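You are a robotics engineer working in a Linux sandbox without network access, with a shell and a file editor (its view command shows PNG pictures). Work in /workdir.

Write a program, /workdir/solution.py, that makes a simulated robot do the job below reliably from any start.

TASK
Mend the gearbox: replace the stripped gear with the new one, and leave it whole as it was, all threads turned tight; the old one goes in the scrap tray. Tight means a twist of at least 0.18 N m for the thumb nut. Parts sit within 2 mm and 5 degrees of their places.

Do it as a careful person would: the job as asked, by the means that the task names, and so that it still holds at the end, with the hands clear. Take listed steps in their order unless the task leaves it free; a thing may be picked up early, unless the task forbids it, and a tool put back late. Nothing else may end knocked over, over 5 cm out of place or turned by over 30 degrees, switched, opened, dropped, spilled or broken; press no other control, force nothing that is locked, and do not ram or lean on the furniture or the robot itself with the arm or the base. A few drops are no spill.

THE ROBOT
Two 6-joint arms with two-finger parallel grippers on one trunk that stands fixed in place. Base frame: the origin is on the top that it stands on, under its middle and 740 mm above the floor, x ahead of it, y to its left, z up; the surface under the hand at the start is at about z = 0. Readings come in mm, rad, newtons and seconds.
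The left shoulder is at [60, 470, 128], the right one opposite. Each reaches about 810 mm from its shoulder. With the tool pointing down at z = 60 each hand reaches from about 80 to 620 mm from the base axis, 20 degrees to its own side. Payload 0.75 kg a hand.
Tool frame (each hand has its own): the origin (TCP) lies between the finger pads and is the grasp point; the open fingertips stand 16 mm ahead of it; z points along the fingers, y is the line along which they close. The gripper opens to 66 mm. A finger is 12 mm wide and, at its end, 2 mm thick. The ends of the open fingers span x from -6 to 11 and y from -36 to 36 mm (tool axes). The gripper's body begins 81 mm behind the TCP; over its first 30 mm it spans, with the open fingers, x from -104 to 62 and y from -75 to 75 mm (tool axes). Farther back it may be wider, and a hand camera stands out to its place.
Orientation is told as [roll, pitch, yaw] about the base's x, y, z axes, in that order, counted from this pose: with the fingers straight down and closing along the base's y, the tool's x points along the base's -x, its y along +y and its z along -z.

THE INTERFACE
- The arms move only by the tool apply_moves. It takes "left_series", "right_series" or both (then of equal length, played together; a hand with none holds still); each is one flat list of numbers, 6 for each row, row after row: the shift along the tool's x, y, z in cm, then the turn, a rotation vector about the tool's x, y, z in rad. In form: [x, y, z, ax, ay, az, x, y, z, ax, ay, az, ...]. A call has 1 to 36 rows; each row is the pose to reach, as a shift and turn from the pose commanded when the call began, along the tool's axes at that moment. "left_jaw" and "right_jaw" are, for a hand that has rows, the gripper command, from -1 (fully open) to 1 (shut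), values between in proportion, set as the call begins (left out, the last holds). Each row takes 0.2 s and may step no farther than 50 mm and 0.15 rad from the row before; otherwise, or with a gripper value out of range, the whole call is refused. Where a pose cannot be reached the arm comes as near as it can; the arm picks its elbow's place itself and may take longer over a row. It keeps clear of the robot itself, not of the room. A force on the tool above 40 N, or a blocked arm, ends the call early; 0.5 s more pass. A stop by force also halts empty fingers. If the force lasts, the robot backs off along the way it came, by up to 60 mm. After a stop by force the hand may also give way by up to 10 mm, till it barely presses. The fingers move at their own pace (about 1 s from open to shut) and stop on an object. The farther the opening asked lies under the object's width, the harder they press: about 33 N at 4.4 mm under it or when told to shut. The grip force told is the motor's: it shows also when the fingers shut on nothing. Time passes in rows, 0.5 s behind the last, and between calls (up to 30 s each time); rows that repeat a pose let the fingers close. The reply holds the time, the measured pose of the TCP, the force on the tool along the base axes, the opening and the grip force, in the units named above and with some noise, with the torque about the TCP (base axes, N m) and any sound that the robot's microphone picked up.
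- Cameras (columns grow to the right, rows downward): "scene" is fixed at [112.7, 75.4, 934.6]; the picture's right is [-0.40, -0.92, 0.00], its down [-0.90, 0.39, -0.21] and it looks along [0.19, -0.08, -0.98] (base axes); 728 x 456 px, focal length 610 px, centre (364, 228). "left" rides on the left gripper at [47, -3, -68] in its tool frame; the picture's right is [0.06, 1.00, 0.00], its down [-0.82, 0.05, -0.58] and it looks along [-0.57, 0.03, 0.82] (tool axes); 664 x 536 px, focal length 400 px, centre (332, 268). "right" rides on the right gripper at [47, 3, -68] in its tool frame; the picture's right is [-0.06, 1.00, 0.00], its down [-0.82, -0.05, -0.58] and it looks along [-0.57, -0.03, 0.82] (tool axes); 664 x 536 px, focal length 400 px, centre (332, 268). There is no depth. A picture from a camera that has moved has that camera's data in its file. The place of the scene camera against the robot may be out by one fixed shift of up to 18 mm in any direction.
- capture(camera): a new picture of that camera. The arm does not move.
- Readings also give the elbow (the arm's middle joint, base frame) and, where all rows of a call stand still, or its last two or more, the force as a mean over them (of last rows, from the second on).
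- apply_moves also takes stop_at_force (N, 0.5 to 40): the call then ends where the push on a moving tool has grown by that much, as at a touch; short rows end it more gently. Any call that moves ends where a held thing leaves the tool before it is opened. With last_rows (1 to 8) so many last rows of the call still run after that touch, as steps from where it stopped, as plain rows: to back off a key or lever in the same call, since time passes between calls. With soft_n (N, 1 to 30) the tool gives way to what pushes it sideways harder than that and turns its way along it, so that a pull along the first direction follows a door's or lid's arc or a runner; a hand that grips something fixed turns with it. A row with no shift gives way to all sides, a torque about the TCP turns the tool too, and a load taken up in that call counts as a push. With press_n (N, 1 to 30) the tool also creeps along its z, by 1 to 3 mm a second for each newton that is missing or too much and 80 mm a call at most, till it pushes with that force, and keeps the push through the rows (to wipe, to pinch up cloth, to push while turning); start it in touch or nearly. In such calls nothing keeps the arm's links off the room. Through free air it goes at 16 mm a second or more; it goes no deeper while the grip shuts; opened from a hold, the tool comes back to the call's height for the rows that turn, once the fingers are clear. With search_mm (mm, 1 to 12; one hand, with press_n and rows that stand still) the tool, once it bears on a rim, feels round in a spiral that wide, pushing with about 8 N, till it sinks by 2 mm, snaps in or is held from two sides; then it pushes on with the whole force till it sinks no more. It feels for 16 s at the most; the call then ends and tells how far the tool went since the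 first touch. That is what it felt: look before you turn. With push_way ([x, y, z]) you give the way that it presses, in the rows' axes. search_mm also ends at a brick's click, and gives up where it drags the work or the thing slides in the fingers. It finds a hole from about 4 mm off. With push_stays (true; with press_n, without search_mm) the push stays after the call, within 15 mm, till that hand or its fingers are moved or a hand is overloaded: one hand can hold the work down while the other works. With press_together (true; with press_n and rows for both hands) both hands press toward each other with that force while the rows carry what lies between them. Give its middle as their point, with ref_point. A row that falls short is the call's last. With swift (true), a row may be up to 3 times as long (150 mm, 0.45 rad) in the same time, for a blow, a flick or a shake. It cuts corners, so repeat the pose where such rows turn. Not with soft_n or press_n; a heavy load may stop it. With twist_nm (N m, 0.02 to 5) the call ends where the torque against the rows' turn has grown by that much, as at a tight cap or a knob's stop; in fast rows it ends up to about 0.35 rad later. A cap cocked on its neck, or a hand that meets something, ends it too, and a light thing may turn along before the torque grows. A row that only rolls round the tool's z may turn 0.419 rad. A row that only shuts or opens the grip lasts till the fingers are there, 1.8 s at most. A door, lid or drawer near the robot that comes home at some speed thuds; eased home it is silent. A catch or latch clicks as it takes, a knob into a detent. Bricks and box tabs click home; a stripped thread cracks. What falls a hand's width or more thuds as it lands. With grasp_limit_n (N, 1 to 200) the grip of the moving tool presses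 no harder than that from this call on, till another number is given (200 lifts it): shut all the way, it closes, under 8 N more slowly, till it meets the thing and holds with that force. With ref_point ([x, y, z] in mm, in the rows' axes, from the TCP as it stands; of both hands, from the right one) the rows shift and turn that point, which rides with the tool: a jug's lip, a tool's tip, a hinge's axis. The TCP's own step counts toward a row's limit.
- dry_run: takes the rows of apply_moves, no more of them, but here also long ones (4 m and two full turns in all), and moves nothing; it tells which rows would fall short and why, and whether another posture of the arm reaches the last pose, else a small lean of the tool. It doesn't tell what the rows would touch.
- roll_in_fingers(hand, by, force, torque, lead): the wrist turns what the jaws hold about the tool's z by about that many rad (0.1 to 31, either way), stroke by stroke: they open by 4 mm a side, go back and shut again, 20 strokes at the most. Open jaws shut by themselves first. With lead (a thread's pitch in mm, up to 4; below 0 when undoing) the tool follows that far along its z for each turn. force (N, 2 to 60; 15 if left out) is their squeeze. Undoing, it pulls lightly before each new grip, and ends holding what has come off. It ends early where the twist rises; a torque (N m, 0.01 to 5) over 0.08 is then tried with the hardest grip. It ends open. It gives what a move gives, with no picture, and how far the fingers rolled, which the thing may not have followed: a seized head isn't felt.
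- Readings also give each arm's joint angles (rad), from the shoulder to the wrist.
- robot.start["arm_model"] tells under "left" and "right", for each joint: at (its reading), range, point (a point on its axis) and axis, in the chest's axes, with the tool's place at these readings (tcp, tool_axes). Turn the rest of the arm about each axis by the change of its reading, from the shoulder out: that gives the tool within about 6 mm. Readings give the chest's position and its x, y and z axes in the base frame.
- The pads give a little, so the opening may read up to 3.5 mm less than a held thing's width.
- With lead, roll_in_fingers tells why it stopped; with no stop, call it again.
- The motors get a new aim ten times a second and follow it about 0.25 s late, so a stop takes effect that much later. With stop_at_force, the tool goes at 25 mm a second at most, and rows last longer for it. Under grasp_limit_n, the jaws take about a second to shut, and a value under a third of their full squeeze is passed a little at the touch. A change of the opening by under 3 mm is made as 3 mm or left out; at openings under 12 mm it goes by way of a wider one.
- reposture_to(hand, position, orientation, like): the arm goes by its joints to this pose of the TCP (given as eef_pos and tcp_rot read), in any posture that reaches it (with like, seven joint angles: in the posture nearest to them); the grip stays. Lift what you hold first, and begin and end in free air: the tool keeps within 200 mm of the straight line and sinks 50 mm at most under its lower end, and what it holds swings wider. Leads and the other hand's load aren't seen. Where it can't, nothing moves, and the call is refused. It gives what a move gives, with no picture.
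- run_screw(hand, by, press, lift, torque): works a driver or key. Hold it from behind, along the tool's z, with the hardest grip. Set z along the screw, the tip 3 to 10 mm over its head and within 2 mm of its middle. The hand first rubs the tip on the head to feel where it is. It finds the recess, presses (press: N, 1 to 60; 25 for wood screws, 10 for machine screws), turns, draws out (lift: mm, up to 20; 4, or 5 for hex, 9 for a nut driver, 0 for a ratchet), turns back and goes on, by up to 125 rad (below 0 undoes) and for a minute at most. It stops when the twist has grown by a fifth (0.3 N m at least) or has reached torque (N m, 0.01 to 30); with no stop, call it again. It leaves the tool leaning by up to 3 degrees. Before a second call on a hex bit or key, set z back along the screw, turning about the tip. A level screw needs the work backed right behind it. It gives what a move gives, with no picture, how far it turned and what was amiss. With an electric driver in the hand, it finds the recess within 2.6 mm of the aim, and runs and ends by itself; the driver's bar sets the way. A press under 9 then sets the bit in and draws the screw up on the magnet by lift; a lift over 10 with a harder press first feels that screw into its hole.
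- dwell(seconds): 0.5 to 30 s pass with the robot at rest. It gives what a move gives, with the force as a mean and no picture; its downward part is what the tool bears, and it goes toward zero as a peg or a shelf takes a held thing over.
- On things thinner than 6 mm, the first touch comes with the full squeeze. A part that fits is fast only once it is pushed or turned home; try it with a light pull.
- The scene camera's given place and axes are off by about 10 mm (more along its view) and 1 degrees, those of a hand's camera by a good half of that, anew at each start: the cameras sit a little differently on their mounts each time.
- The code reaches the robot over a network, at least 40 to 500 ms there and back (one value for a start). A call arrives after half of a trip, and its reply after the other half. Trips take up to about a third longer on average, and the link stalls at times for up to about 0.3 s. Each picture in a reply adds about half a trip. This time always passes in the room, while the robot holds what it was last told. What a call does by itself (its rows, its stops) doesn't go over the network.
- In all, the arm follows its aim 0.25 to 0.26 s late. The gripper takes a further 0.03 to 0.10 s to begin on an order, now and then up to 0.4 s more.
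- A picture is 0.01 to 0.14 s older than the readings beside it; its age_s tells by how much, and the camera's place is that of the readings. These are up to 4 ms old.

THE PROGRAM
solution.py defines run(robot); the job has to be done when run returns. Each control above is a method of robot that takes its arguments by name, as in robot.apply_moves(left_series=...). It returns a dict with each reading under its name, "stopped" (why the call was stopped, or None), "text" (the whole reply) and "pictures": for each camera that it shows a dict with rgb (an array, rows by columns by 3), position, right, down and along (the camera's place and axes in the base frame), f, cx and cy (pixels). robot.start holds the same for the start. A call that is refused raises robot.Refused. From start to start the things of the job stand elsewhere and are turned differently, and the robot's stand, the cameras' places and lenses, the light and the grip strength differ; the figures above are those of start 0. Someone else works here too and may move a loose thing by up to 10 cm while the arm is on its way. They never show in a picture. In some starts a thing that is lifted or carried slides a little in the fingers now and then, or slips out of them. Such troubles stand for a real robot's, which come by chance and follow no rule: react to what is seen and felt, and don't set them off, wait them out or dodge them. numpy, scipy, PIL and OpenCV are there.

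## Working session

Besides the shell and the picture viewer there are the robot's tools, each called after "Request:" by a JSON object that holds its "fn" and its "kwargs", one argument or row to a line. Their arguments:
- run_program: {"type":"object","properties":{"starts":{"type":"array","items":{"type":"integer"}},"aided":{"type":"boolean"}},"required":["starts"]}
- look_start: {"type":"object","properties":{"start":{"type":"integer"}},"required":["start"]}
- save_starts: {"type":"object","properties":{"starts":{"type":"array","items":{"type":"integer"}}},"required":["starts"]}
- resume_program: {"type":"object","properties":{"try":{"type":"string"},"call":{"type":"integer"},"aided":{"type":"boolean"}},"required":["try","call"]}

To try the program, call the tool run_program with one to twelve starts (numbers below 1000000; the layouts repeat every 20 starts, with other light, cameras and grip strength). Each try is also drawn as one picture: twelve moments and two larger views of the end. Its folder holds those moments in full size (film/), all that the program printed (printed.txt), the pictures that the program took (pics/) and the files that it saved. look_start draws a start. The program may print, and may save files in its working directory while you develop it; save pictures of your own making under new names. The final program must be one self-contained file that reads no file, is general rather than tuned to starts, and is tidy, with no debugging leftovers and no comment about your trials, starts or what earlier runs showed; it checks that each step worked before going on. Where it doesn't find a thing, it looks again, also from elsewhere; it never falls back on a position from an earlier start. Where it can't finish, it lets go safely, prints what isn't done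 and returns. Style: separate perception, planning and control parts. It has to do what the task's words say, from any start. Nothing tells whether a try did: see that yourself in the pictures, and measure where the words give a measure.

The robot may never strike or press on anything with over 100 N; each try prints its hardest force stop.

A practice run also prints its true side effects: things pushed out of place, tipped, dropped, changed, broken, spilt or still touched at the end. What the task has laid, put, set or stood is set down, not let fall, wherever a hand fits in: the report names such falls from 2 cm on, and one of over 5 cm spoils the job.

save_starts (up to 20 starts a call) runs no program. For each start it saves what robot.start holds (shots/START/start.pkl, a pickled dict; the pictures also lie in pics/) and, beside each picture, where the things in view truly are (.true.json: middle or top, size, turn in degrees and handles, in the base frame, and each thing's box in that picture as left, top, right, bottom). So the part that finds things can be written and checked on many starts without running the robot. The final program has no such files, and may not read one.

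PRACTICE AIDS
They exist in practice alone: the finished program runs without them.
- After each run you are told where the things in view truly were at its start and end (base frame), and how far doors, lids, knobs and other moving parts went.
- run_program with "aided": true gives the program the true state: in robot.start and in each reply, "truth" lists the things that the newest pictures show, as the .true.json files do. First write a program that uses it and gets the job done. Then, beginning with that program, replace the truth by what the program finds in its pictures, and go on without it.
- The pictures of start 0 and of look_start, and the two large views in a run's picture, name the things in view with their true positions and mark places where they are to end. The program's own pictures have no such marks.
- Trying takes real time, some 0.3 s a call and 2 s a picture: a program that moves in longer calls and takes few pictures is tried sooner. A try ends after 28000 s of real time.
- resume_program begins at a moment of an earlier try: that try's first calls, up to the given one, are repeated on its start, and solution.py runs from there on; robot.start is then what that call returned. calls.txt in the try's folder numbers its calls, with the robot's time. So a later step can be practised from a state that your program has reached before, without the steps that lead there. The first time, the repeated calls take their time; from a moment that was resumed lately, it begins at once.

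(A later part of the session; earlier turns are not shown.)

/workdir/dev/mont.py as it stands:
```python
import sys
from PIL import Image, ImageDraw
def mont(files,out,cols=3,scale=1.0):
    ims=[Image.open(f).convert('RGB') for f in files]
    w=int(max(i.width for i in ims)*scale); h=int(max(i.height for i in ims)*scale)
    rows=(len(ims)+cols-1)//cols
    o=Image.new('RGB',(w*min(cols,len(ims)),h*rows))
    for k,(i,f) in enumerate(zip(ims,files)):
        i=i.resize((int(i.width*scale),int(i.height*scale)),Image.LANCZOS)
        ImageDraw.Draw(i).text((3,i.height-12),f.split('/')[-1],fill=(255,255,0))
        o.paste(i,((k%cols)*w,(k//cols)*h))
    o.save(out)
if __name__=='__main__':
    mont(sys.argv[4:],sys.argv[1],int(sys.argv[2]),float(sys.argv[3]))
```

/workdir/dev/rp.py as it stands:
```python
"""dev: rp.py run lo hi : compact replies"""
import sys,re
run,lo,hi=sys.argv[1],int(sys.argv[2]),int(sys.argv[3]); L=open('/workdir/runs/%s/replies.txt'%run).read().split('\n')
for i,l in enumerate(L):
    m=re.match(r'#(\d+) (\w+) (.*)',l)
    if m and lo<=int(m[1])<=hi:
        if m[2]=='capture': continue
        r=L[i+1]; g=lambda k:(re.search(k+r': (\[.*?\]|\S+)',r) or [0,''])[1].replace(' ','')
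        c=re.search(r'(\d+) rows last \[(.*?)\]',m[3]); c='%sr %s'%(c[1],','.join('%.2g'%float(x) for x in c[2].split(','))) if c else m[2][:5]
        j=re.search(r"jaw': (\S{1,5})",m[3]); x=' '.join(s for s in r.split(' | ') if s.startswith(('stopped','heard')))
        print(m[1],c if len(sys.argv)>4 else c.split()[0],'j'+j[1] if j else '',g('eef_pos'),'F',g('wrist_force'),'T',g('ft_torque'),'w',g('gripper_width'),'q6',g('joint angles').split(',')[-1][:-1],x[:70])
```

```bash
cd /workdir; cat runs/045_start406/printed.txt; grep -nE "DROP|FOUND|!!|choose_" runs/045_start406/trace.txt | cut -c1-220 | tail -40
```

```text
Setback: the part slipped out of the fingers.
Setback: the part slipped out of the fingers.
Setback: the blue gear is not where it was.
Setback: the left arm fell short of its goal.
Setback: the left arm fell short of its goal.
Setback: the left arm fell short of its goal.
Setback: the left arm fell short of its goal.
Setback: the left arm fell short of its goal.
Setback: the left arm fell short of its goal.
Setback: the left arm fell short of its goal.
Setback: the left arm fell short of its goal.
Setback: the left arm fell short of its goal.
Not done: fit the blue gear
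real 1549 s
124:#232 t419   choose_spot right right nut [ 0.5 -0.1 20.4] [338.5  -1.6 124.8] None = [262. -78.  10.] [262.  -77.8  30.4]
129:#241 t437   choose_grasp bar None 8.00 = left [ 0.   0.  17.5] None
135:#253 t463 DROP bar from [  0.   1. 120.]
136:#253 t463 !! pick_up the part slipped out of the fingers
149:#268 t522 FOUND bar [ 0.  0. 89.] 0 seated TRUE [ 0. -1. 89.] 0
150:#268 t522   choose_rescue bar = left [ 0.   0.  17.5]
156:#281 t549 DROP bar from [ -0.  -2. 120.]
157:#281 t549 !! pick_up the part slipped out of the fingers
170:#296 t606 FOUND bar [-0. -0. 89.] 0 seated TRUE [-1. -1. 89.] 0
171:#296 t606   choose_rescue bar = left [ 0.   0.  17.5]
179:#305 t625   choose_spot left bar [ 0.9 -0.1 17. ] [330.7  94.7 119.6] None = [223. 183.  10.] [223.1 182.1  27. ]
184:#314 t639   choose_grasp red gear None 8.00 = left [ 0.  0. 24.] None
192:#325 t656   choose_spot left red gear [ 0.1 -0.  22.8] [333.6  55.3 121.2] None = [136. 153.   0.] [136.1 152.9  22.8]
197:#334 t671   choose_grasp blue gear None 8.00 = left [ 0.  0. 24.] None
205:#344 t687   choose_spot left blue gear [-0.3 -0.  23.8] [331.8  94.1 121.2] None = [133.  75.   0.] [132.9  75.4  23.8]
210:#353 t702   choose_grasp stripped gear  8.00 = left [ 0.  0. 24.] right
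218:#364 t723   choose_spot left stripped gear [ 0.8 -0.1 24.1] [329.5 131.9 120.9] right = [220.   3.  10.] [220.4   2.5  34.1]
222:#372 t738   choose_grasp stripped gear  40.00 = right [ 0.  0. 24.] None
235:#395 t783   choose_grasp new gear  8.00 = left [ 0.  0. 24.] None
255:#425 t833   choose_grasp blue gear  8.00 = left [ 0.  0. 24.] None
260:#431 t844 !! pick_up the blue gear is not where it was
268:#446 t882 FOUND blue gear [  66. -261.   12.] 0  TRUE [  66. -260.   10.] 0
269:#446 t882   choose_grasp blue gear  8.00 = left [ 0.  0. 24.] None
272:#450 t897 !! pick_up the left arm fell short of its goal
274:#453 t903   choose_grasp blue gear  8.00 = left [ 0.  0. 24.] None
277:#457 t909 !! pick_up the left arm fell short of its goal
279:#460 t915   choose_grasp blue gear  8.00 = left [ 0.  0. 24.] None
282:#464 t921 !! pick_up the left arm fell short of its goal
284:#467 t926   choose_grasp blue gear  8.00 = left [ 0.  0. 24.] None
287:#471 t932 !! pick_up the left arm fell short of its goal
289:#474 t938   choose_grasp blue gear  8.00 = left [ 0.  0. 24.] None
292:#478 t944 !! pick_up the left arm fell short of its goal
294:#481 t950   choose_grasp blue gear  8.00 = left [ 0.  0. 24.] None
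297:#485 t957 !! pick_up the left arm fell short of its goal
299:#488 t963   choose_grasp blue gear  8.00 = left [ 0.  0. 24.] None
302:#492 t970 !! pick_up the left arm fell short of its goal
304:#495 t976   choose_grasp blue gear  8.00 = left [ 0.  0. 24.] None
307:#499 t983 !! pick_up the left arm fell short of its goal
309:#502 t988   choose_grasp blue gear  8.00 = left [ 0.  0. 24.] None
312:#506 t997 !! pick_up the left arm fell short of its goal
```

```bash
cd /workdir; cat runs/045_start411/printed.txt; grep -nE "DROP|FOUND|!!|choose_" runs/045_start411/trace.txt | cut -c1-220 | tail -40
```

```text
Setback: the part slipped out of the fingers.
Setback: the right arm was stopped: stopped in row 3 (right hand): the force on the tool passed its limit at 43 N (the readings are from after the stop); the commanded pose is now the measured one.
Setback: the right arm was stopped: stopped in row 3 (right hand): the force on the tool passed its limit at 41 N (the readings are from after the stop); the commanded pose is now the measured one.
Setback: the right arm was stopped: stopped in row 3 (right hand): the force on the tool passed its limit at 40 N (the readings are from after the stop); the commanded pose is now the measured one.
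Setback: the right arm was stopped: stopped in row 2 (right hand): the force on the tool passed its limit at 40 N (the readings are from after the stop); the commanded pose is now the measured one.
Setback: the right arm was stopped: stopped in row 5 (right hand): the force on the tool passed its limit at 51 N (the readings are from after the stop); the commanded pose is now the measured one.
Setback: the right arm was stopped: stopped in row 5 (right hand): the force on the tool passed its limit at 53 N (the readings are from after the stop); the commanded pose is now the measured one.
Setback: the right arm was stopped: stopped in row 4 (right hand): the force on the tool passed its limit at 49 N (the readings are from after the stop); the commanded pose is now the measured one.
Setback: the right arm was stopped: stopped in row 5 (right hand): the force on the tool passed its limit at 54 N (the readings are from after the stop); the commanded pose is now the measured one.
Setback: the right arm was stopped: stopped in row 5 (right hand): the force on the tool passed its limit at 57 N (the readings are from after the stop); the commanded pose is now the measured one.
Not done: take the bar off
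real 1665 s
20:#31 t77   choose_grasp bar = right [ 0.   0.  17.5] None
21:#31 t77   choose_spot right bar [ 0.   0.  17.5] [251.6 -17.1  85. ] = [ 145. -162.    0.] [ 145.  -162.    17.5]
23:#32 t94   choose_grasp left nut None 8.00 = left [ 0.   0.  19.5] None
71:#134 t252   choose_spot left left nut [-0.1 -0.1 18.7] [252.8  78.2 120.6] None = [277. 183.  10.] [276.9 183.   28.7]
76:#143 t272   choose_grasp right nut None 8.00 = right [ 0.   0.  19.5] None
124:#231 t411   choose_spot right right nut [-0.   0.  18.6] [ 249.7 -111.9  120.8] None = [ 223. -216.   10.] [ 222.9 -216.1   28.6]
129:#241 t433   choose_grasp bar None 8.00 = right [ 0.   0.  17.5] None
137:#253 t450   choose_spot right bar [ 0.5  0.1 18. ] [252.2 -16.8 118.1] None = [ 145. -162.    0.] [ 145.2 -161.5   18. ]
138:#256 t456 DROP bar from [124. -87. 121.]
139:#256 t456 !! lay_aside the part slipped out of the fingers
153:#271 t495 FOUND bar [125. -86.   5.] 3  TRUE [130. -92.   4.] 0
154:#271 t495   choose_rescue bar = right [-3.   0.  18.8]
158:#283 t530 !! pick_up the right arm was stopped: stopped in row 3 (right hand): the force on the tool passed its limit at 43 N (the readings are from after the stop); the commanded pose is now the measured one
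172:#299 t578 FOUND bar [126. -86.   5.] 3  TRUE [131. -93.   4.] 0
173:#299 t578   choose_rescue bar = right [-3.   0.  18.8]
177:#307 t604 !! pick_up the right arm was stopped: stopped in row 3 (right hand): the force on the tool passed its limit at 41 N (the readings are from after the stop); the commanded pose is now the measured one
191:#323 t651 FOUND bar [126. -86.   5.] 3  TRUE [131. -93.   4.] 0
192:#323 t651   choose_rescue bar = right [-3.   0.  18.8]
196:#332 t682 !! pick_up the right arm was stopped: stopped in row 3 (right hand): the force on the tool passed its limit at 40 N (the readings are from after the stop); the commanded pose is now the measured one
210:#348 t730 FOUND bar [126. -86.   5.] 3  TRUE [131. -93.   4.] 0
211:#348 t730   choose_rescue bar = right [-3.   0.  18.8]
215:#359 t763 !! pick_up the right arm was stopped: stopped in row 2 (right hand): the force on the tool passed its limit at 40 N (the readings are from after the stop); the commanded pose is now the measured one
229:#375 t812 FOUND bar [126. -86.   5.] 2  TRUE [132. -93.   4.] 0
230:#375 t812   choose_rescue bar = right [-3.   0.  18.8]
234:#382 t841 !! pick_up the right arm was stopped: stopped in row 5 (right hand): the force on the tool passed its limit at 51 N (the readings are from after the stop); the commanded pose is now the measured one
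248:#398 t888 FOUND bar [126. -86.   5.] 3  TRUE [132. -93.   4.] 0
249:#398 t888   choose_rescue bar = right [-3.   0.  18.8]
253:#405 t917 !! pick_up the right arm was stopped: stopped in row 5 (right hand): the force on the tool passed its limit at 53 N (the readings are from after the stop); the commanded pose is now the measured one
267:#421 t961 FOUND bar [126. -86.   5.] 2  TRUE [132. -93.   4.] 0
268:#421 t961   choose_rescue bar = right [-3.   0.  18.8]
272:#428 t983 !! pick_up the right arm was stopped: stopped in row 4 (right hand): the force on the tool passed its limit at 49 N (the readings are from after the stop); the commanded pose is now the measured one
286:#444 t1028 FOUND bar [126. -87.   5.] 1  TRUE [132. -93.   4.] 0
287:#444 t1028   choose_rescue bar = right [-3.   0.  18.8]
291:#451 t1054 !! pick_up the right arm was stopped: stopped in row 5 (right hand): the force on the tool passed its limit at 54 N (the readings are from after the stop); the commanded pose is now the measured one
305:#467 t1102 FOUND bar [127. -86.   5.] 3  TRUE [132. -93.   4.] 0
306:#467 t1102   choose_rescue bar = right [-3.   0.  18.8]
310:#474 t1131 !! pick_up the right arm was stopped: stopped in row 5 (right hand): the force on the tool passed its limit at 57 N (the readings are from after the stop); the commanded pose is now the measured one
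```

```bash
cd /workdir; sed -n 255,280p runs/045_start406/trace.txt | cut -c1-260; python3 dev/rp.py 045_start406 446 451 1 | cut -c1-900; ls runs/045_start406 | head -30
```

```text
#425 t833   choose_grasp blue gear  8.00 = left [ 0.  0. 24.] None
#425 t833 > pick_up blue gear left [ 0.  0. 24.]
#429 t841   rate_part  blue gear [132.9  74.1   0.9]  = 0.95 [133.4  74.    2.2] [0.98 n264 c0 d(0.2 0.4 1.3|-0.1 -0.1)]
#431 t844   rate_part  blue gear [133.4  74.    2.2]  = -0.00 [133.3  74.1   2.2] [0.00 n224 c0 d(-0.0 -0.1 -0.0|0.0 -0.0)]
#431 t844   find_lying  blue gear 140 = False
#431 t844 !! pick_up the blue gear is not where it was
#431 t844 > recover
#433 t850 > find blue gear
#440 t866 > examine blue gear [76.3 13.7  6.4]
#446 t882   rate_part  blue gear [75.4 12.3  1.9]  = 0.75 [76.4 12.9  2.6] [0.91 n264 c1 d(0.2 1.2 0.6|-0.2 -0.2)]
#446 t882   rate_part  blue gear [75.4 12.3  1.9]  = 0.71 [75.3 13.7  2.8] [0.90 n264 c1 d(-1.1 0.9 0.9|-0.5 -0.2)]
#446 t882   rate_part  blue gear [75.4 12.3  1.9]  = 0.57 [75.4 12.2  2. ] [0.85 n264 c0 d(0.0 -0.1 0.1|-0.3 0.1)]
#446 t882   see_astray  blue gear [76.4 13.5  1.7] = True
#446 t882 FOUND blue gear [  66. -261.   12.] 0  TRUE [  66. -260.   10.] 0
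#446 t882   choose_grasp blue gear  8.00 = left [ 0.  0. 24.] None
#446 t882 > pick_up blue gear left [ 0.  0. 24.]
#449 t895   rate_part  blue gear [75.4 12.3  1.9]  = 0.72 [75.4 13.1  2.4] [0.90 n264 c0 d(-0.6 0.5 0.5|-0.2 0.2)]
#450 t897 !! pick_up the left arm fell short of its goal
#450 t897 > recover
#453 t903   choose_grasp blue gear  8.00 = left [ 0.  0. 24.] None
#453 t903 > pick_up blue gear left [ 0.  0. 24.]
#456 t907   rate_part  blue gear [75.4 13.1  2.4]  = 0.72 [74.9 13.2  2.4] [0.90 n264 c0 d(-0.4 -0.2 0.0|0.0 0.1)]
#457 t909 !! pick_up the left arm fell short of its goal
#457 t909 > recover
#460 t915   choose_grasp blue gear  8.00 = left [ 0.  0. 24.] None
#460 t915 > pick_up blue gear left [ 0.  0. 24.]
447 24r -2.1,-0.24,2.4,-0.014,0.0067,1.9 j-0.08 [76.3,13.9,136.9] F [0.2,0.1,0.6] T [-0.04,0.06,0.05] w 35.8 q6 0.0 
448 3r -0.097,-0.45,0.98,0.0014,-0.0057,0.0026  [76.2,12.0,129.1] F [-0.2,-0.8,0.4] T [-0.02,-0.05,-0.05] w 35.8 q6 0.0 
450 8r 0.13,0.54,7.3,0.0054,0.004,-0.0047  [77.0,12.2,65.4] F [-0.6,-0.1,1.8] T [0.02,0.03,0.05] w 35.8 q6 -0.005 
451 3r 0,0,0,0,0,0 j-0.44 [77.3,12.6,64.6] F [0.1,-0.2,0.9] T [-0.06,0.01,0.03] w 47.8 q6 -0.005 
calls.txt
ck_1.pkl
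ck_135.pkl
ck_241.pkl
ck_314.pkl
ck_32.pkl
ck_334.pkl
ck_353.pkl
ck_395.pkl
ck_425.pkl
film
film.png
i_006.jpg
i_008.jpg
i_010.jpg
i_012.jpg
i_014.jpg
i_017.jpg
i_020.jpg
i_022.jpg
i_024.jpg
i_026.jpg
i_028.jpg
i_031.jpg
i_034.jpg
i_036.jpg
i_040.jpg
i_053.jpg
i_064.jpg
i_072.jpg
```

```bash
cd /workdir; sed -n 137,160p runs/045_start411/trace.txt | cut -c1-260; python3 dev/rp.py 045_start411 272 284 | cut -c1-400; ls runs/045_start411 | grep -v "^[pi]_" | head -30
```

```text
#253 t450   choose_spot right bar [ 0.5  0.1 18. ] [252.2 -16.8 118.1] None = [ 145. -162.    0.] [ 145.2 -161.5   18. ]
#256 t456 DROP bar from [124. -87. 121.]
#256 t456 !! lay_aside the part slipped out of the fingers
#256 t456 > recover
#258 t460 > find bar
#260 t462   see_gearbox  = True [0.93 n350 c1 d(-1.5 1.1 -0.0|0.0 0.1)]
#262 t467   see_gearbox  = True [0.89 n178 c4 d(1.1 -0.7 0.1|-0.0 -0.0)]
#265 t476   see_gearbox  = True [0.90 n169 c3 d(-1.0 1.0 0.2|0.1 0.1)]
#265 t476 > examine bar [ 163.8 -141.     5.8]
#267 t484   see_gearbox  = True [0.98 n63 c1 d(-0.1 0.5 0.2|0.1 0.0)]
#269 t490   see_gearbox  = True [0.91 n303 c3 d(-0.6 -0.5 -0.0|-0.0 0.1)]
#271 t495   see_gearbox  = True [0.98 n61 c3 d(0.1 -0.8 -0.0|-0.1 -0.0)]
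#271 t495   rate_part  bar [ 163.6 -140.4    0.6]  = 0.86 [ 162.9 -140.2    0.1] [0.97 n291 c8 d(-0.2 -0.7 -0.4|4.8 -0.1)]
#271 t495   rate_part  bar [ 163.6 -140.4    0.6]  = 0.99 [ 162.4 -141.     1.5] [1.00 n183 c1 d(0.7 -1.1 1.0|0.1 -0.4)]
#271 t495   rate_part  bar [ 163.6 -140.4    0.6]  = 0.92 [ 163.3 -140.4    0.5] [0.98 n310 c1 d(-0.0 -0.3 -0.1|-1.7 -0.0)]
#271 t495   see_astray  bar [ 162.9 -140.1    0.6] = True
#271 t495 FOUND bar [125. -86.   5.] 3  TRUE [130. -92.   4.] 0
#271 t495   choose_rescue bar = right [-3.   0.  18.8]
#271 t495 > pick_up bar right [-3.   0.  18.8]
#275 t520   rate_part  bar [ 163.6 -140.4    0.6]  = 0.94 [ 162.1 -140.2    1.8] [0.99 n170 c1 d(-0.2 -1.4 1.2|-1.3 0.6)]
#277 t522   rate_part  bar [ 162.1 -140.2    1.8]  = 0.92 [ 161.7 -140.7    1. ] [0.98 n171 c0 d(0.5 -0.4 -0.7|-1.1 -0.1)]
#283 t530 !! pick_up the right arm was stopped: stopped in row 3 (right hand): the force on the tool passed its limit at 43 N (the readings are from after the stop); the commanded pose is now the measured one
#283 t530 > recover
#286 t537 > find bar
272 36r j-0.50 [168.4,-177.1,143.2] F [2.2,3.3,1.0] T [-0.04,0.03,0.03] w 50.2 q6 1.637 
273 18r j-0.50 [156.5,-185.7,137.7] F [2.3,3.5,1.2] T [-0.04,-0.03,0.05] w 50.2 q6 2.745 
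274 4r  [158.2,-185.1,112.7] F [-0.3,0.6,2.2] T [-0.06,0.03,0.06] w 50.2 q6 2.747 
276 7r  [160.8,-165.4,45.7] F [0.4,0.6,3.1] T [-0.06,0.01,0.0] w 50.2 q6 2.683 
278 7r  [162.1,-158.9,23.9] F [-7.5,-19.4,23.4] T [-0.26,-0.52,-0.55] w 49.0 q6 2.608 
279 3r  [162.2,-158.8,23.8] F [-4.0,-18.8,25.1] T [-0.23,-0.54,-0.37] w 49.4 q6 2.627 
280 3r  [162.2,-158.8,23.8] F [-4.0,-19.0,25.6] T [-0.24,-0.56,-0.61] w 49.4 q6 2.627 
281 3r  [162.1,-158.8,23.8] F [-3.3,-20.9,26.8] T [-0.17,-0.66,-0.66] w 49.8 q6 2.623 
282 3r  [162.1,-158.8,23.8] F [-2.3,-19.7,25.7] T [-0.22,-0.53,-0.61] w 49.8 q6 2.623 
283 3r  [162.2,-158.7,24.1] F [-0.8,-1.6,4.8] T [0.02,-0.14,-0.09] w 49.8 q6 2.599 stopped in row 3 (right hand): the force on the tool passed its limit 
284 3r j-0.87 [160.3,-157.9,24.7] F [-0.9,2.1,0.0] T [-0.04,0.09,-0.07] w 61.6 q6 2.597 
calls.txt
ck_1.pkl
ck_143.pkl
ck_241.pkl
ck_32.pkl
film
film.png
pics
printed.txt
replies.txt
solution.py
trace.txt
```

```bash
cd /workdir; grep -n -A3 "^#450\|^450" runs/045_start406/replies.txt | cut -c1-1200 | head -20; ls runs/045_start411/i_2[67]*; python3 dev/mont.py /tmp/m411.png 3 0.8 runs/045_start411/i_267.jpg runs/045_start411/i_269.jpg runs/045_start411/i_271.jpg runs/045_start411/i_275.jpg runs/045_start411/i_277.jpg runs/045_start411/i_286.jpg 2>&1 | tail -1
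```

```text
804:#450 apply_moves {'left_series': '8 rows last [0.12848, 0.5375, 7.26588, 0.00536, 0.00403, -0.00469]'}
805-   t: 897.4 | eef_pos: [77.0, 12.2, 65.4] | tcp_rot: [-0.012, -0.007, -1.527] | wrist_force: [-0.6, -0.1, 1.8] | ft_torque: [0.02, 0.03, 0.05] | gripper_width: 35.8 | grasp_force: 0.2 | joint angles: [1.529, 0.426, 0.0, 1.525, 0.012, 1.183, -0.005] | left hand out of reach, approached as far as the arm can: row 6 (row 6: the arm would meet the robot's body; short by 8.0 mm and 0.0 rad)
806-#451 apply_moves {'left_series': '3 rows last [0.0, 0.0, 0.0, 0.0, 0.0, 0.0]', 'left_jaw': -0.4484848484848485}
807-   t: 898.9 | eef_pos: [77.3, 12.6, 64.6] | tcp_rot: [-0.012, -0.005, -1.525] | wrist_force: [0.1, -0.2, 0.9] | mean force: [-0.12, -0.19, 1.93] | ft_torque: [-0.06, 0.01, 0.03] | gripper_width: 47.8 | grasp_force: 0.1 | joint angles: [1.527, 0.428, 0.0, 1.525, 0.014, 1.183, -0.005]
runs/045_start411/i_260.jpg
runs/045_start411/i_262.jpg
runs/045_start411/i_265.jpg
runs/045_start411/i_267.jpg
runs/045_start411/i_269.jpg
runs/045_start411/i_271.jpg
runs/045_start411/i_275.jpg
runs/045_start411/i_277.jpg
FileNotFoundError: [Errno 2] No such file or directory: 'runs/045_start411/i_286.jpg'
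```

View /workdir/runs/045_start411/film.png

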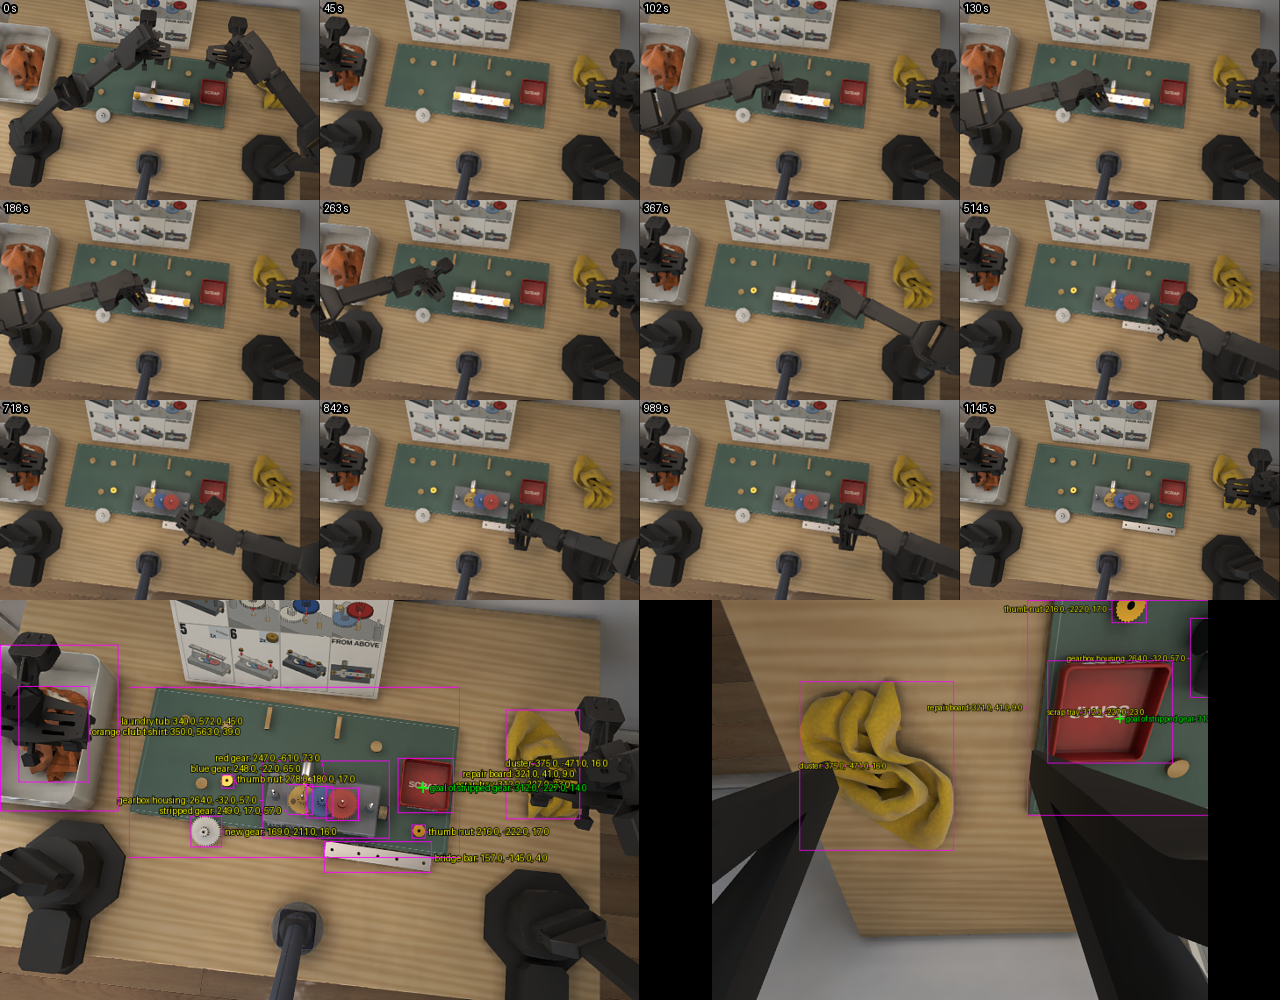

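```bash
cd /workdir; python3 dev/mont.py /tmp/m411.png 2 0.9 runs/045_start411/i_269.jpg runs/045_start411/i_271.jpg runs/045_start411/i_275.jpg runs/045_start411/i_277.jpg 2>&1 | tail -1; cat src/40_bench.py
```

```text
# =====================================================================
# Perception: what is known of the bench
# =====================================================================

class Bench:
    """Where the gearbox and the parts are, kept up to date from the hand cameras' pictures."""
    MIDDLE = flat_pose(320, 0, 0, -np.pi / 2)
    XS, YS = np.arange(70, 560, 3.0), np.arange(-480, 480, 3.0)

    def __init__(self, start):
        chains = {side: Chain(start["arm_model"][side], np.array(start["chest position"])) for side in SIDES}
        mounts = {side: inverse(read_pose(start, side)) @ Picture(start["pictures"][side]).camera for side in SIDES}
        self.calibration = Calibration(chains, mounts)
        self.calibration.put_gearbox(self.MIDDLE)
        self.nuts = [Part(side + " nut", NUT, "brass", flat_pose(x, 0, 93), True) for side, x in zip(SIDES, STUDS)]
        self.bar = Part("bar", BAR, "grey", flat_pose(0, 0, POST_TOP), True)
        self.red = Part("red gear", HUB_GEAR, "red", flat_pose(PINS[2], 0, 63), True)
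        self.blue = Part("blue gear", PINION_GEAR, "blue", flat_pose(PINS[1], 0, 55), True)
        self.old = Part("stripped gear", WORN_GEAR, "brass", flat_pose(PINS[0], 0, 47), True)
        self.new = Part("new gear", PINION_GEAR, "white", self.old.seat, place=self.MIDDLE, lost=True)
        self.tray = Part("scrap tray", TRAY, "red", place=self.MIDDLE, lost=True)
        self.parts = [*self.nuts, self.bar, self.red, self.blue, self.old, self.new, self.tray]
        self.levels = np.full((len(self.XS), len(self.YS)), np.nan)

    @property
    def gearbox(self):
        return self.calibration.gearbox()

    def pose_of(self, part):
        return self.gearbox @ part.seat if part.seated else part.place

    def aim_picture(self, picture):
        """Give a picture the camera's pose as it is now believed to be."""
        picture.camera = self.calibration.camera(picture.side, picture.joints)
        return picture

    def tool_in(self, picture):
        return self.calibration.tool(picture.side, picture.joints)

    def see_fingers(self, picture, opening):
        """Learn how the camera sits on the hand from the fingers' outline."""
        def predict(state):
            return inverse(self.calibration.mount(picture.side, state))
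        expected, doubt = self.calibration.expect(predict)
        fit = fit_shapes(picture, finger_shapes(opening), expected, doubt)
        if fit.share > 0.8:
            self.calibration.learn(predict, doubt, fit)
        return fit.share > 0.8

    def gearbox_shapes(self, picture, without=None):
        """The gearbox's outline as it now is, with all that may hide some of it, in its own frame."""
        shapes, back = list(HOUSING), inverse(self.gearbox)
        for part in (part for part in self.parts if part is not without):
            if part.seated:
                shapes.append(Placed(part.kind.shapes, part.seat, shown=part.kind is BAR))
                if part.kind is NUT:
                    shapes.append(Rod(part.seat[0, 3], 0, 13.5, part.seat[2, 3], part.seat[2, 3] + 21, shown=()))
            elif part.grip is not None:
                shapes.append(Placed(part.kind.shapes, back @ self.tool_in(picture) @ part.grip, shown=False))
            elif part.place is not None and not part.lost and self.over_gearbox(part.place, 20):
                shapes.append(Placed(part.kind.shapes, back @ part.place, shown=False))
        return shapes

    def gearbox_colours(self):
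        colours = list(HOUSING_COLOURS)
        for part in self.parts:
            if part.seated:
                name, height, points = part.face
                colours.append((name, height + part.seat[2, 3], points + part.seat[:2, 3]))
        return colours

    def gearbox_in_view(self, picture):
        """Whether enough of the gearbox's outline is in a picture to tell where it is."""
        points, _ = visible_edges(picture, self.gearbox_shapes(picture), inverse(picture.camera) @ self.gearbox)
        return len(points) > 55

    def see_gearbox(self, picture, reach=130, swing=0.8):
        """Fit the gearbox where it is expected, else search for it; learn from the fit."""
        calibration, shapes = self.calibration, self.gearbox_shapes(picture)

        def predict(state):
            return inverse(calibration.camera(picture.side, picture.joints, state)) @ calibration.gearbox(state)

        def sound(fit, count=40):
            return fit.share > 0.7 and fit.count > count and fit.cost < 30

        expected, belief = calibration.expect(predict)
        doubt, fit = belief, None
        if belief[0, 0] + belief[1, 1] < 9 ** 2:
            fit = fit_shapes(picture, shapes, expected, doubt)
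        if fit is None or not sound(fit, 20):
            doubt = spread(5, 5, *np.minimum(np.sqrt(np.diag(belief)[2:5]), (8, 0.04, 0.04)), 0.05)
            guesses = search_colours(picture, self.gearbox_colours(), self.gearbox, reach,
                                     np.arange(-swing, swing, 0.07), cell=4.0, count=2)
            starts = [inverse(picture.camera) @ guess for guess, score in guesses if score > 0.3]
            fit = max((fit_shapes(picture, shapes, start, doubt) for start in starts + [expected]),
                      key=lambda fit: sound(fit) * fit.merit * min(fit.count, 150))
            if not sound(fit):
                return False
            gone = change_between(expected, fit.seen)
            if gone @ np.linalg.solve(belief + fit.doubt, gone) > 25:
                calibration.gearbox_moved(3 + np.linalg.norm(gone[:2]) + 100 * abs(gone[5]))
        calibration.learn(predict, doubt, fit)
        self.aim_picture(picture)
        return True

    def orient_gearbox(self, pictures):
        """The closed gearbox has the same outline either way round; the gears' colours tell which end is which."""
        def match(gearbox):
            return sum(picture.colour_at(gear.colour, carry(gearbox @ gear.seat, lifted(rings(20, 23, 26), 6)), 0).sum()
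                       for picture in map(self.aim_picture, pictures) for gear in (self.red, self.old))
        self.calibration.put_gearbox(max(self.gearbox, self.gearbox @ flat_pose(0, 0, 0, np.pi), key=match))

    def screens(self, picture, part, where):
        """The shapes that may hide a part, in its own frame."""
        return [Placed(self.gearbox_shapes(picture, part), inverse(where) @ self.gearbox, shown=False)]

    def solids(self, without):
        """All that a hand has to keep off, in the base frame."""
        return [Placed(HOUSING, self.gearbox)] + [
            Placed(part.kind.walls or part.kind.shapes, self.pose_of(part))
            for part in self.parts if part is not without and part.grip is None and not part.lost]

    def rate_part(self, picture, part, expected, sigmas):
        """Fit a part near an expected pose: how sure the fit is (at most 1; above 0 it counts), and the pose."""
        others = self.screens(picture, part, expected)
        fit = fit_thing(picture, part.kind, inverse(picture.camera) @ expected, spread(*sigmas), others)
        where = picture.camera @ fit.seen
        name, height, points = part.face
        points = lifted(points, height + 0.5 if where[2, 2] > 0.8 else part.kind.waist)
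        points = points[~others[0].hides(carry(inverse(expected), picture.camera[:3, 3]), points)]
        match = picture.colour_at(name + " or glare", carry(where, points), np.nan)
        coloured = np.isfinite(match).sum() > 2 and np.nanmean(match) > 0.35
        sound = coloured and fit.count > 25 and fit.cost < 30
        return sound * (fit.share - part.kind.share) / (1 - part.kind.share), where

    def fit_part(self, picture, part, expected, sigmas):
        """The part's pose in the base frame, if the picture shows it near the expected one."""
        sureness, where = self.rate_part(picture, part, expected, sigmas)
        return where if sureness > 0 else None

    def see_lying(self, picture, part, sigma):
        """Measure a loose part anew, about sigma from where it was last seen."""
        lean = min(0.01 + sigma / 100, part.kind.lean) + min(0.3 * np.sin(tilt_of(part.place)), 0.08)
        where = self.fit_part(picture, part, part.place, (sigma, sigma, sigma, lean, lean, sigma / 100))
        if where is not None:
            part.place = where
        return where is not None

    def see_held(self, picture, part):
        """Measure how a part sits in the fingers; it may have slid or swung between them."""
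        tool, pinch, fits = self.tool_in(picture), pose((FINGERTIP - 4) * Z), []
        sigmas = np.array([1.2, 1.2, 1.0, 0.015, 0.025, 0.015])
        for wide, slid, swung in ((1, 0, 0), (4, 0, 0), (3, 5, 0), (3, 3, 0.2), (3, 3, -0.2)):
            expected = tool @ pinch @ pose(slid * Z, turn(swung * Y)) @ inverse(pinch) @ part.grip
            fits.append(self.rate_part(picture, part, expected, wide * sigmas))
            if fits[-1][0] > 0.3:
                break
        sureness, where = max(fits, key=lambda fit: fit[0])
        if sureness > 0:
            part.grip = inverse(tool) @ where
        return sureness > 0

    def find_lying(self, pictures, part, reach):
        """Search pictures for a part that lies on the board or the table, within reach of its last place."""
        turns = (0.0,) if part.kind.teeth else np.arange(-np.pi / 2, np.pi / 2, 0.06)
        near = flat_pose(*part.place[:2, 3], BOARD_TOP, yaw_of(part.place))
        cell, lean = min(3.0, part.kind.size[1] / 6), part.kind.lean
        twins = [other.place[:2, 3] for other in self.parts if other is not part and other.colour == part.colour
                 and other.place is not None and not other.lost]
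        found = [(score - np.linalg.norm(guess[:3, 3] - picture.camera[:3, 3]) / 2000, guess, picture)
                 for picture in map(self.aim_picture, pictures)
                 for guess, score in search_colours(picture, part.colours("green or wood"), near, reach, turns, cell)
                 if score > 0.55 and guess[0, 3] < self.XS[-1] and not self.over_gearbox(guess)
                 and all(np.linalg.norm(twin - guess[:2, 3]) > 25 for twin in twins)]
        for _, guess, picture in sorted(found, key=lambda entry: -entry[0]):
            where = self.fit_part(picture, part, guess, (4, 4, 5, lean, lean, 0.05))
            if where is not None:
                part.place, part.lost = where, False
                return True
        return False

    def guess_poses(self, pictures, part, middle, reach):
        """Rough poses near a point, any way up and on top of anything, at which the pictures may show a part."""
        random, count, kind = np.random.default_rng(int(abs(middle).sum())), 24000, part.kind
        offsets = random.normal(0, reach, (20 * count, 2)) * np.sqrt(random.random((20 * count, 1)))
        places = np.c_[middle[:2] + offsets, random.uniform(2, STUD_TOP + 10, 20 * count)]
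        beside = np.abs(carry(inverse(self.gearbox), places))[:, :2] > np.add((123, 62), kind.size[0] / 2)
        places[beside.any(1), 2] *= 0.4
        matches = np.array([picture.colour_at(part.colour, places + (4, 4, 0), np.nan) for picture in pictures])
        weights = (np.nansum(matches, 0) / (np.isfinite(matches).sum(0) + 0.3)) ** 3 + 1e-9
        for twin in self.parts:
            if twin is not part and twin.colour == part.colour and twin.grip is None and not twin.lost:
                weights *= np.linalg.norm(places - twin.kind.middle_of(self.pose_of(twin)), axis=1) > 15
        places = places[random.choice(len(places), count, p=weights / weights.sum())]
        sways = (1, 1, 0) if kind.teeth else (0.9, 0.3, 0)
        leans = random.normal(size=(count, 3)) * sways * random.random((count, 1))
        yaws = yaw_of(part.place) + random.normal(0, 0.8, (count, 1)) * random.random((count, 1))
        axes = (Rotation.from_rotvec(yaws * Z) * Rotation.from_rotvec(leans)).as_matrix()
        return [guess for guess in search_poses(pictures, part, places, axes, random)
                if kind.lowest(guess) > -2 * SUNKEN]

    def weigh_pose(self, pictures, part, where, lean):
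        """Fit a part to several pictures in turn; give the fit's merit and the pose."""
        kind, doubt, merit = part.kind, spread(4, 4, 4, lean, lean, 0.05), -5.0 * len(pictures) * (lean > 0.1)
        for count, picture in enumerate(pictures * 2):
            others, seen = self.screens(picture, part, where), inverse(picture.camera) @ where
            if count < len(pictures):
                fit = refine(picture, kind.shapes + others, seen, doubt, seen, (8, 5.5, 4, 2.5, 1.5)[2 * bool(count):])
            else:
                fit = fit_thing(picture, kind, seen, doubt, others)
                merit += fit.count * (fit.share - 0.55) - fit.cost
                merit += 400 * plain_underside(picture, fit.seen, others) if kind in GEARS else 0
            where, doubt = picture.camera @ fit.seen, fit.doubt + spread(0.8, 0.8, 0.8, lean / 10, lean / 10, 0.02)
        return merit, where

    def see_astray(self, pictures, part, guess):
        """Measure a part near a rough pose, trying each way that it may lie."""
        kind = part.kind
        ways = [(guess[:3, :3], 0.2), (levelled(guess)[:3, :3], 0.01)]
        if kind in GEARS:
            ways += [(guess[:3, :3] @ turn(0.25 * way), 0.2) for way in (X, Y, -X, -Y)]
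        if kind.teeth:
            ways += [(axes @ turn(np.pi * X), lean) for axes, lean in ways]
        if kind is NUT:
            ways += [(turn(k * np.pi / 6 * Z) @ turn(np.pi / 2 * X), 0.2) for k in range(12)]
        if kind is BAR:
            ways += [(guess[:3, :3] @ turn(roll * X), 0.2) for roll in (-0.8, -0.4, 0.4, 0.8, 1.4)]
        starts = [(pose(kind.middle_of(guess), axes) @ pose(-kind.waist * Z), lean) for axes, lean in ways]
        where = max((self.weigh_pose(pictures, part, *start) for start in starts), key=lambda result: result[0])[1]
        if kind is BAR and where[2, 2] < 0:
            where = where @ pose(kind.size[2] * Z, turn(np.pi * X))
        if kind.teeth:
            where = where @ flat_pose(0, 0, 0, np.arctan2(where[2, 1], where[2, 0]))
        fits = [self.fit_part(picture, part, where, (1.5, 1.5, 1.5, 0.03, 0.03, 0.02)) for picture in pictures]
        if sum(fit is not None for fit in fits) < 2 or kind.lowest(where) < -SUNKEN:
            return False
        part.place, part.lost = where, False
        part.astray |= tilt_of(where) > 0.15 or where[2, 3] > 2 * BOARD_TOP
        return True

    def see_seated(self, picture, part):
        """Whether the part is in its place in the gearbox; a nut may stand anywhere along its thread."""
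        seat, play = self.gearbox @ part.seat, THREAD_LENGTH / 2 * (part.kind is NUT)
        where = self.fit_part(picture, part, shifted(seat, play * Z), (1, 1, 3, 0.02, 0.02, 0.01))
        return where is not None and self.off_seat(part, shifted(where, -play * Z)) < 2.5 + play

    def over_gearbox(self, where, margin=0.0):
        return bool(np.all(np.abs(carry(inverse(self.gearbox), where[:3, 3])[:2]) < np.array([113, 52]) + margin))

    def housing_gaps(self):
        """How far each cell of the ground map is from the housing."""
        grid = level_grid(self.XS, self.YS, 2 * BOARD_TOP)
        return Placed(HOUSING, self.gearbox).gaps(grid.reshape(-1, 3)).reshape(self.levels.shape)

    def in_tray(self, part):
        if part.place is None or part.lost or self.tray.lost:
            return False
        return np.abs(carry(inverse(self.tray.place), part.place[:3, 3])[:2]).max() < 25

    def off_seat(self, part, where):
        """How far the farthest point of a part's underside is from where it belongs."""
        seat = self.gearbox @ part.seat
        rim = lifted(square(1, 1) * part.kind.size[:2], 0)
        if part.kind.teeth:
            where, rim = turned_like(where, seat), rim / np.sqrt(2)
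        return np.linalg.norm(carry(where, rim) - carry(seat, rim), axis=1).max()

    def block(self, spot):
        """Note that the ground about a spot is not bare after all."""
        self.levels[np.linalg.norm(level_grid(self.XS, self.YS, spot[2, 3]) - spot[:3, 3], axis=-1) < 30] = np.nan

    def map_ground(self, pictures):
        """Find where the board, or the table beside it, is bare."""
        def seen_as(name, z):
            grid = level_grid(self.XS, self.YS, z)
            views = [picture.colour_at(name, grid, 0) * (np.linalg.norm(grid - picture.camera[:3, 3], axis=-1) < 600)
                     for picture in map(self.aim_picture, pictures)]
            return cv2.morphologyEx((np.max(views, axis=0) > 0.6).astype(np.uint8), cv2.MORPH_CLOSE, np.ones((2, 2)))
        green, wood = seen_as("green", BOARD_TOP), seen_as("wood", 0.0)
        solid = cv2.findNonZero(cv2.morphologyEx(green, cv2.MORPH_OPEN, np.ones((7, 7))))
        if solid is not None:
            board = cv2.fillConvexPoly(np.zeros_like(green), cv2.boxPoints(cv2.minAreaRect(solid)).astype(np.int32), 1)
            self.levels[(wood > 0) & (cv2.dilate(board, np.ones((5, 5))) == 0)] = 0.0
            self.levels[(green > 0) & (board > 0)] = BOARD_TOP
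```

View /tmp/m411.png

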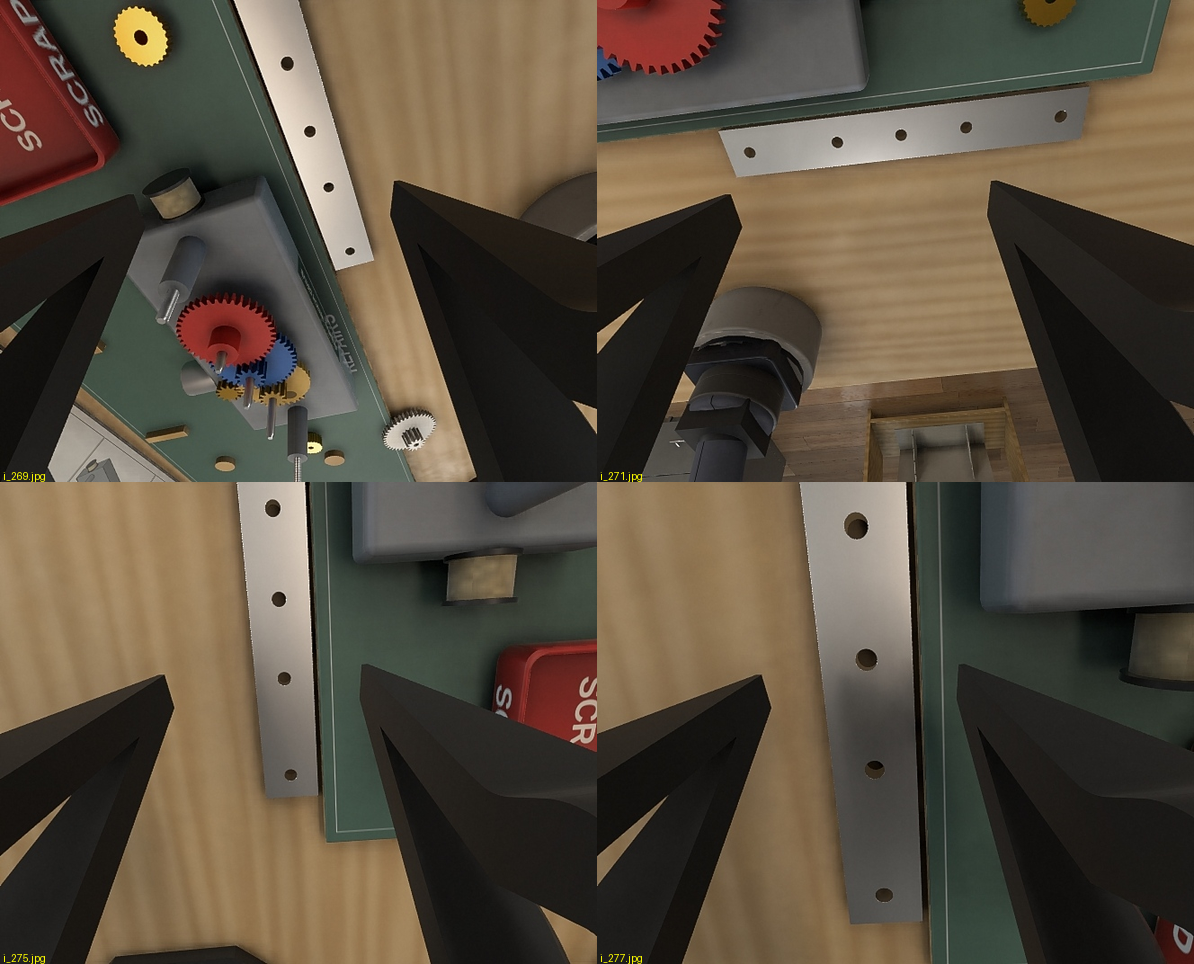

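```bash
cd /workdir
cat src/20_shapes.py | sed -n 1,165p; sed -n 1,60p src/10_head.py; cat dev/rp.py
```

```text
# =====================================================================
# Perception: shapes
# =====================================================================
# A shape gives points on its edges with their directions, as seen from an eye. It tells which
# points it hides, and how far points are outside it. All is in the frame of the thing it belongs to.

NO_EDGES = np.zeros((0, 3)), np.zeros((0, 3))


def joined(edges):
    edges = [NO_EDGES] + list(edges)
    return np.vstack([e[0] for e in edges]), np.vstack([e[1] for e in edges])


def segment(a, b, gap):
    a, b = np.asarray(a, float), np.asarray(b, float)
    count = max(1, int(np.linalg.norm(b - a) / gap))
    share = (np.arange(count)[:, None] + 0.5) / count
    return a + share * (b - a), np.tile(unit(b - a), (count, 1))


def circle(middle, radius, gap):
    angles = np.linspace(0, 2 * np.pi, max(12, int(2 * np.pi * radius / gap)), endpoint=False)
    outward = np.c_[np.cos(angles), np.sin(angles), np.zeros_like(angles)]
    return np.asarray(middle) + radius * outward, np.cross(Z, outward)


def teeth(middle, count, root, tip, root_width, tip_width):
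    """The outline of a toothed wheel that has a tooth along x."""
    pitch, found = 2 * np.pi / count, []
    corners = [(root, -root_width / 2, 0), (tip, -tip_width / 2, 0), (tip, tip_width / 2, 0), (root, root_width / 2, 0)]
    corners.append(turn(pitch * Z) @ corners[0])
    points, ways = joined(segment(a, b, 1.5) for a, b in zip(corners, corners[1:]))
    for k in range(count):
        rotation = turn(k * pitch * Z).T
        found.append((points @ rotation + middle, ways @ rotation))
    return joined(found)


def slab_span(eye, rays, low, high):
    """Where rays from the eye enter and leave the space between two bounds."""
    rays = np.where(np.abs(rays) < 1e-9, 1e-9, rays)
    a, b = (low - eye) / rays, (high - eye) / rays
    return np.minimum(a, b), np.maximum(a, b)


class Lines:
    """Edges that look the same from everywhere and hide nothing."""

    def __init__(self, *edges):
        self.fixed = joined(edges)

    def edges(self, eye):
        return self.fixed

    def hides(self, eye, points):
        return np.zeros(len(points), bool)

    def gaps(self, points):
        return np.full(len(points), np.inf)


class Faces(Lines):
    """The edges of the underside or those of the top, as the eye is below or above a height."""

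    def __init__(self, under, over, height):
        self.under, self.over, self.height = under, over, height

    def edges(self, eye):
        return (self.over if eye[2] > self.height else self.under).edges(eye)


class Block:
    """A box, with rounded edges if radius is given. With shown false it only hides."""

    def __init__(self, low, high, radius=0.0, shown=True):
        self.low, self.high = np.array(low, float), np.array(high, float)
        self.radius, self.shown = radius, shown

    def edges(self, eye):
        if not self.shown:
            return NO_EDGES
        bounds = {-1: self.low + self.radius, 1: self.high - self.radius}
        found = []
        for along, b, c in ((0, 1, 2), (1, 2, 0), (2, 0, 1)):
            for side_b, side_c in ((-1, -1), (-1, 1), (1, -1), (1, 1)):
                start = bounds[-1].copy()
                start[b], start[c] = bounds[side_b][b], bounds[side_c][c]
                end = start.copy()
                end[along] = bounds[1][along]
                view = eye - start
                faces_seen = int(view[b] * side_b > self.radius) + int(view[c] * side_c > self.radius)
                if faces_seen == 1 or (faces_seen == 2 and not self.radius):
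                    outward = np.zeros(3)
                    outward[b], outward[c] = side_b * abs(view[c]), side_c * abs(view[b])
                    bulge = self.radius * unit(outward)
                    found.append(segment(start + bulge, end + bulge, 3.0))
        return joined(found)

    def hides(self, eye, points):
        inset = 0.6 + 0.5 * self.radius
        enter, leave = slab_span(eye, points - eye, self.low + inset, self.high - inset)
        enter, leave = enter.max(1), leave.min(1)
        return (enter < leave) & (enter < 1) & (leave > 0)

    def gaps(self, points):
        return np.maximum(self.low - points, points - self.high).max(1)


class Rod:
    """An upright cylinder. shown names its edges that can be seen: top, foot, sides."""

    def __init__(self, x, y, radius, bottom, top, shown=("top", "sides")):
        self.middle, self.radius = np.array([x, y, 0.0]), radius
        self.bottom, self.top, self.shown = bottom, top, shown

    def edges(self, eye):
        found = []
        if "top" in self.shown:
            found.append(circle(self.middle + self.top * Z, self.radius, 1.5))
        if "foot" in self.shown:
            found.append(circle(self.middle + self.bottom * Z, self.radius, 1.5))
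        away = (eye - self.middle)[:2]
        if "sides" in self.shown and np.linalg.norm(away) > 1.5 * self.radius:
            half = np.arccos(self.radius / np.linalg.norm(away))
            for angle in np.arctan2(away[1], away[0]) + np.array([-half, half]):
                foot = self.middle + self.radius * np.array([np.cos(angle), np.sin(angle), 0])
                found.append(segment(foot + self.bottom * Z, foot + self.top * Z, 1.5))
        return joined(found)

    def hides(self, eye, points):
        rays, away = points - eye, (eye - self.middle)[:2]
        a, b = (rays[:, :2] ** 2).sum(1) + 1e-9, rays[:, :2] @ away
        square = b * b - a * (away @ away - (self.radius - 0.3) ** 2)
        root = np.sqrt(np.maximum(square, 0))
        enter, leave = slab_span(eye[2], rays[:, 2], self.bottom + 0.3, self.top - 0.3)
        enter, leave = np.maximum(enter, (-b - root) / a), np.minimum(leave, (root - b) / a)
        return (square > 0) & (enter < leave) & (enter < 1) & (leave > 0)

    def gaps(self, points):
        x, y, z = (points - self.middle).T
        return np.maximum(np.hypot(x, y) - self.radius, np.maximum(self.bottom - z, z - self.top))


class Placed:
    """Shapes set at a pose. With shown false they only hide."""

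    def __init__(self, shapes, where, shown=True):
        self.shapes, self.where, self.back, self.shown = shapes, where, inverse(where), shown

    def edges(self, eye):
        if not self.shown:
            return NO_EDGES
        points, ways = joined(shape.edges(carry(self.back, eye)) for shape in self.shapes)
        return carry(self.where, points), ways @ self.where[:3, :3].T

    def hides(self, eye, points):
        eye, points = carry(self.back, eye), carry(self.back, points)
        return np.any([shape.hides(eye, points) for shape in self.shapes], axis=0)

    def gaps(self, points):
        points = carry(self.back, points)
        return np.min([shape.gaps(points) for shape in self.shapes], axis=0)
"""Mend the gearbox: swap the stripped gear for the new one and close the box again.

Lengths are in mm and angles in rad. A pose is a 4x4 matrix; a small change of
pose is a 6-vector (shift, then rotation vector).

  Geometry     poses and the arm's kinematics
  Perception   shapes of the things, edge fitting, self-calibration, search by colour
  Control      moves that allow for sag and friction, and the gripper
  Planning     which hand, which grasp, where to look from, where to lay a part
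  Job          the skills built from these, and the steps in their order, each one checked
"""
from contextlib import suppress
from copy import copy
from dataclasses import dataclass
from functools import cached_property, lru_cache
from itertools import product

import cv2
import numpy as np
from scipy.spatial.transform import Rotation


# =====================================================================
# Geometry
# =====================================================================

SIDES = ("left", "right")
X, Y, Z = np.eye(3)
TOOL_DOWN = np.diag([-1.0, 1.0, -1.0])
FINGERTIP = 16.0


def unit(v):
    return v / np.linalg.norm(v, axis=-1, keepdims=True)


def wrapped(angle):
    return (angle + np.pi) % (2 * np.pi) - np.pi


def turn(vector):
    """Rotation matrix of a rotation vector."""
    return cv2.Rodrigues(np.asarray(vector, float))[0]


def turn_vector(matrix):
    return Rotation.from_matrix(matrix).as_rotvec()


def pose(place=(0, 0, 0), axes=np.eye(3)):
    matrix = np.eye(4)
    matrix[:3, :3], matrix[:3, 3] = axes, place
    return matrix


def flat_pose(x, y, z=0.0, yaw=0.0):
    return pose((x, y, z), turn(yaw * Z))


def inverse(matrix):
"""dev: rp.py run lo hi : compact replies"""
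import sys,re
run,lo,hi=sys.argv[1],int(sys.argv[2]),int(sys.argv[3]); L=open('/workdir/runs/%s/replies.txt'%run).read().split('\n')
for i,l in enumerate(L):
    m=re.match(r'#(\d+) (\w+) (.*)',l)
    if m and lo<=int(m[1])<=hi:
        if m[2]=='capture': continue
        r=L[i+1]; g=lambda k:(re.search(k+r': (\[.*?\]|\S+)',r) or [0,''])[1].replace(' ','')
        c=re.search(r'(\d+) rows last \[(.*?)\]',m[3]); c='%sr %s'%(c[1],','.join('%.2g'%float(x) for x in c[2].split(','))) if c else m[2][:5]
        j=re.search(r"jaw': (\S{1,5})",m[3]); x=' '.join(s for s in r.split(' | ') if s.startswith(('stopped','heard')))
        print(m[1],c if len(sys.argv)>4 else c.split()[0],'j'+j[1] if j else '',g('eef_pos'),'F',g('wrist_force'),'T',g('ft_torque'),'w',g('gripper_width'),'q6',g('joint angles').split(',')[-1][:-1],x[:70])
```

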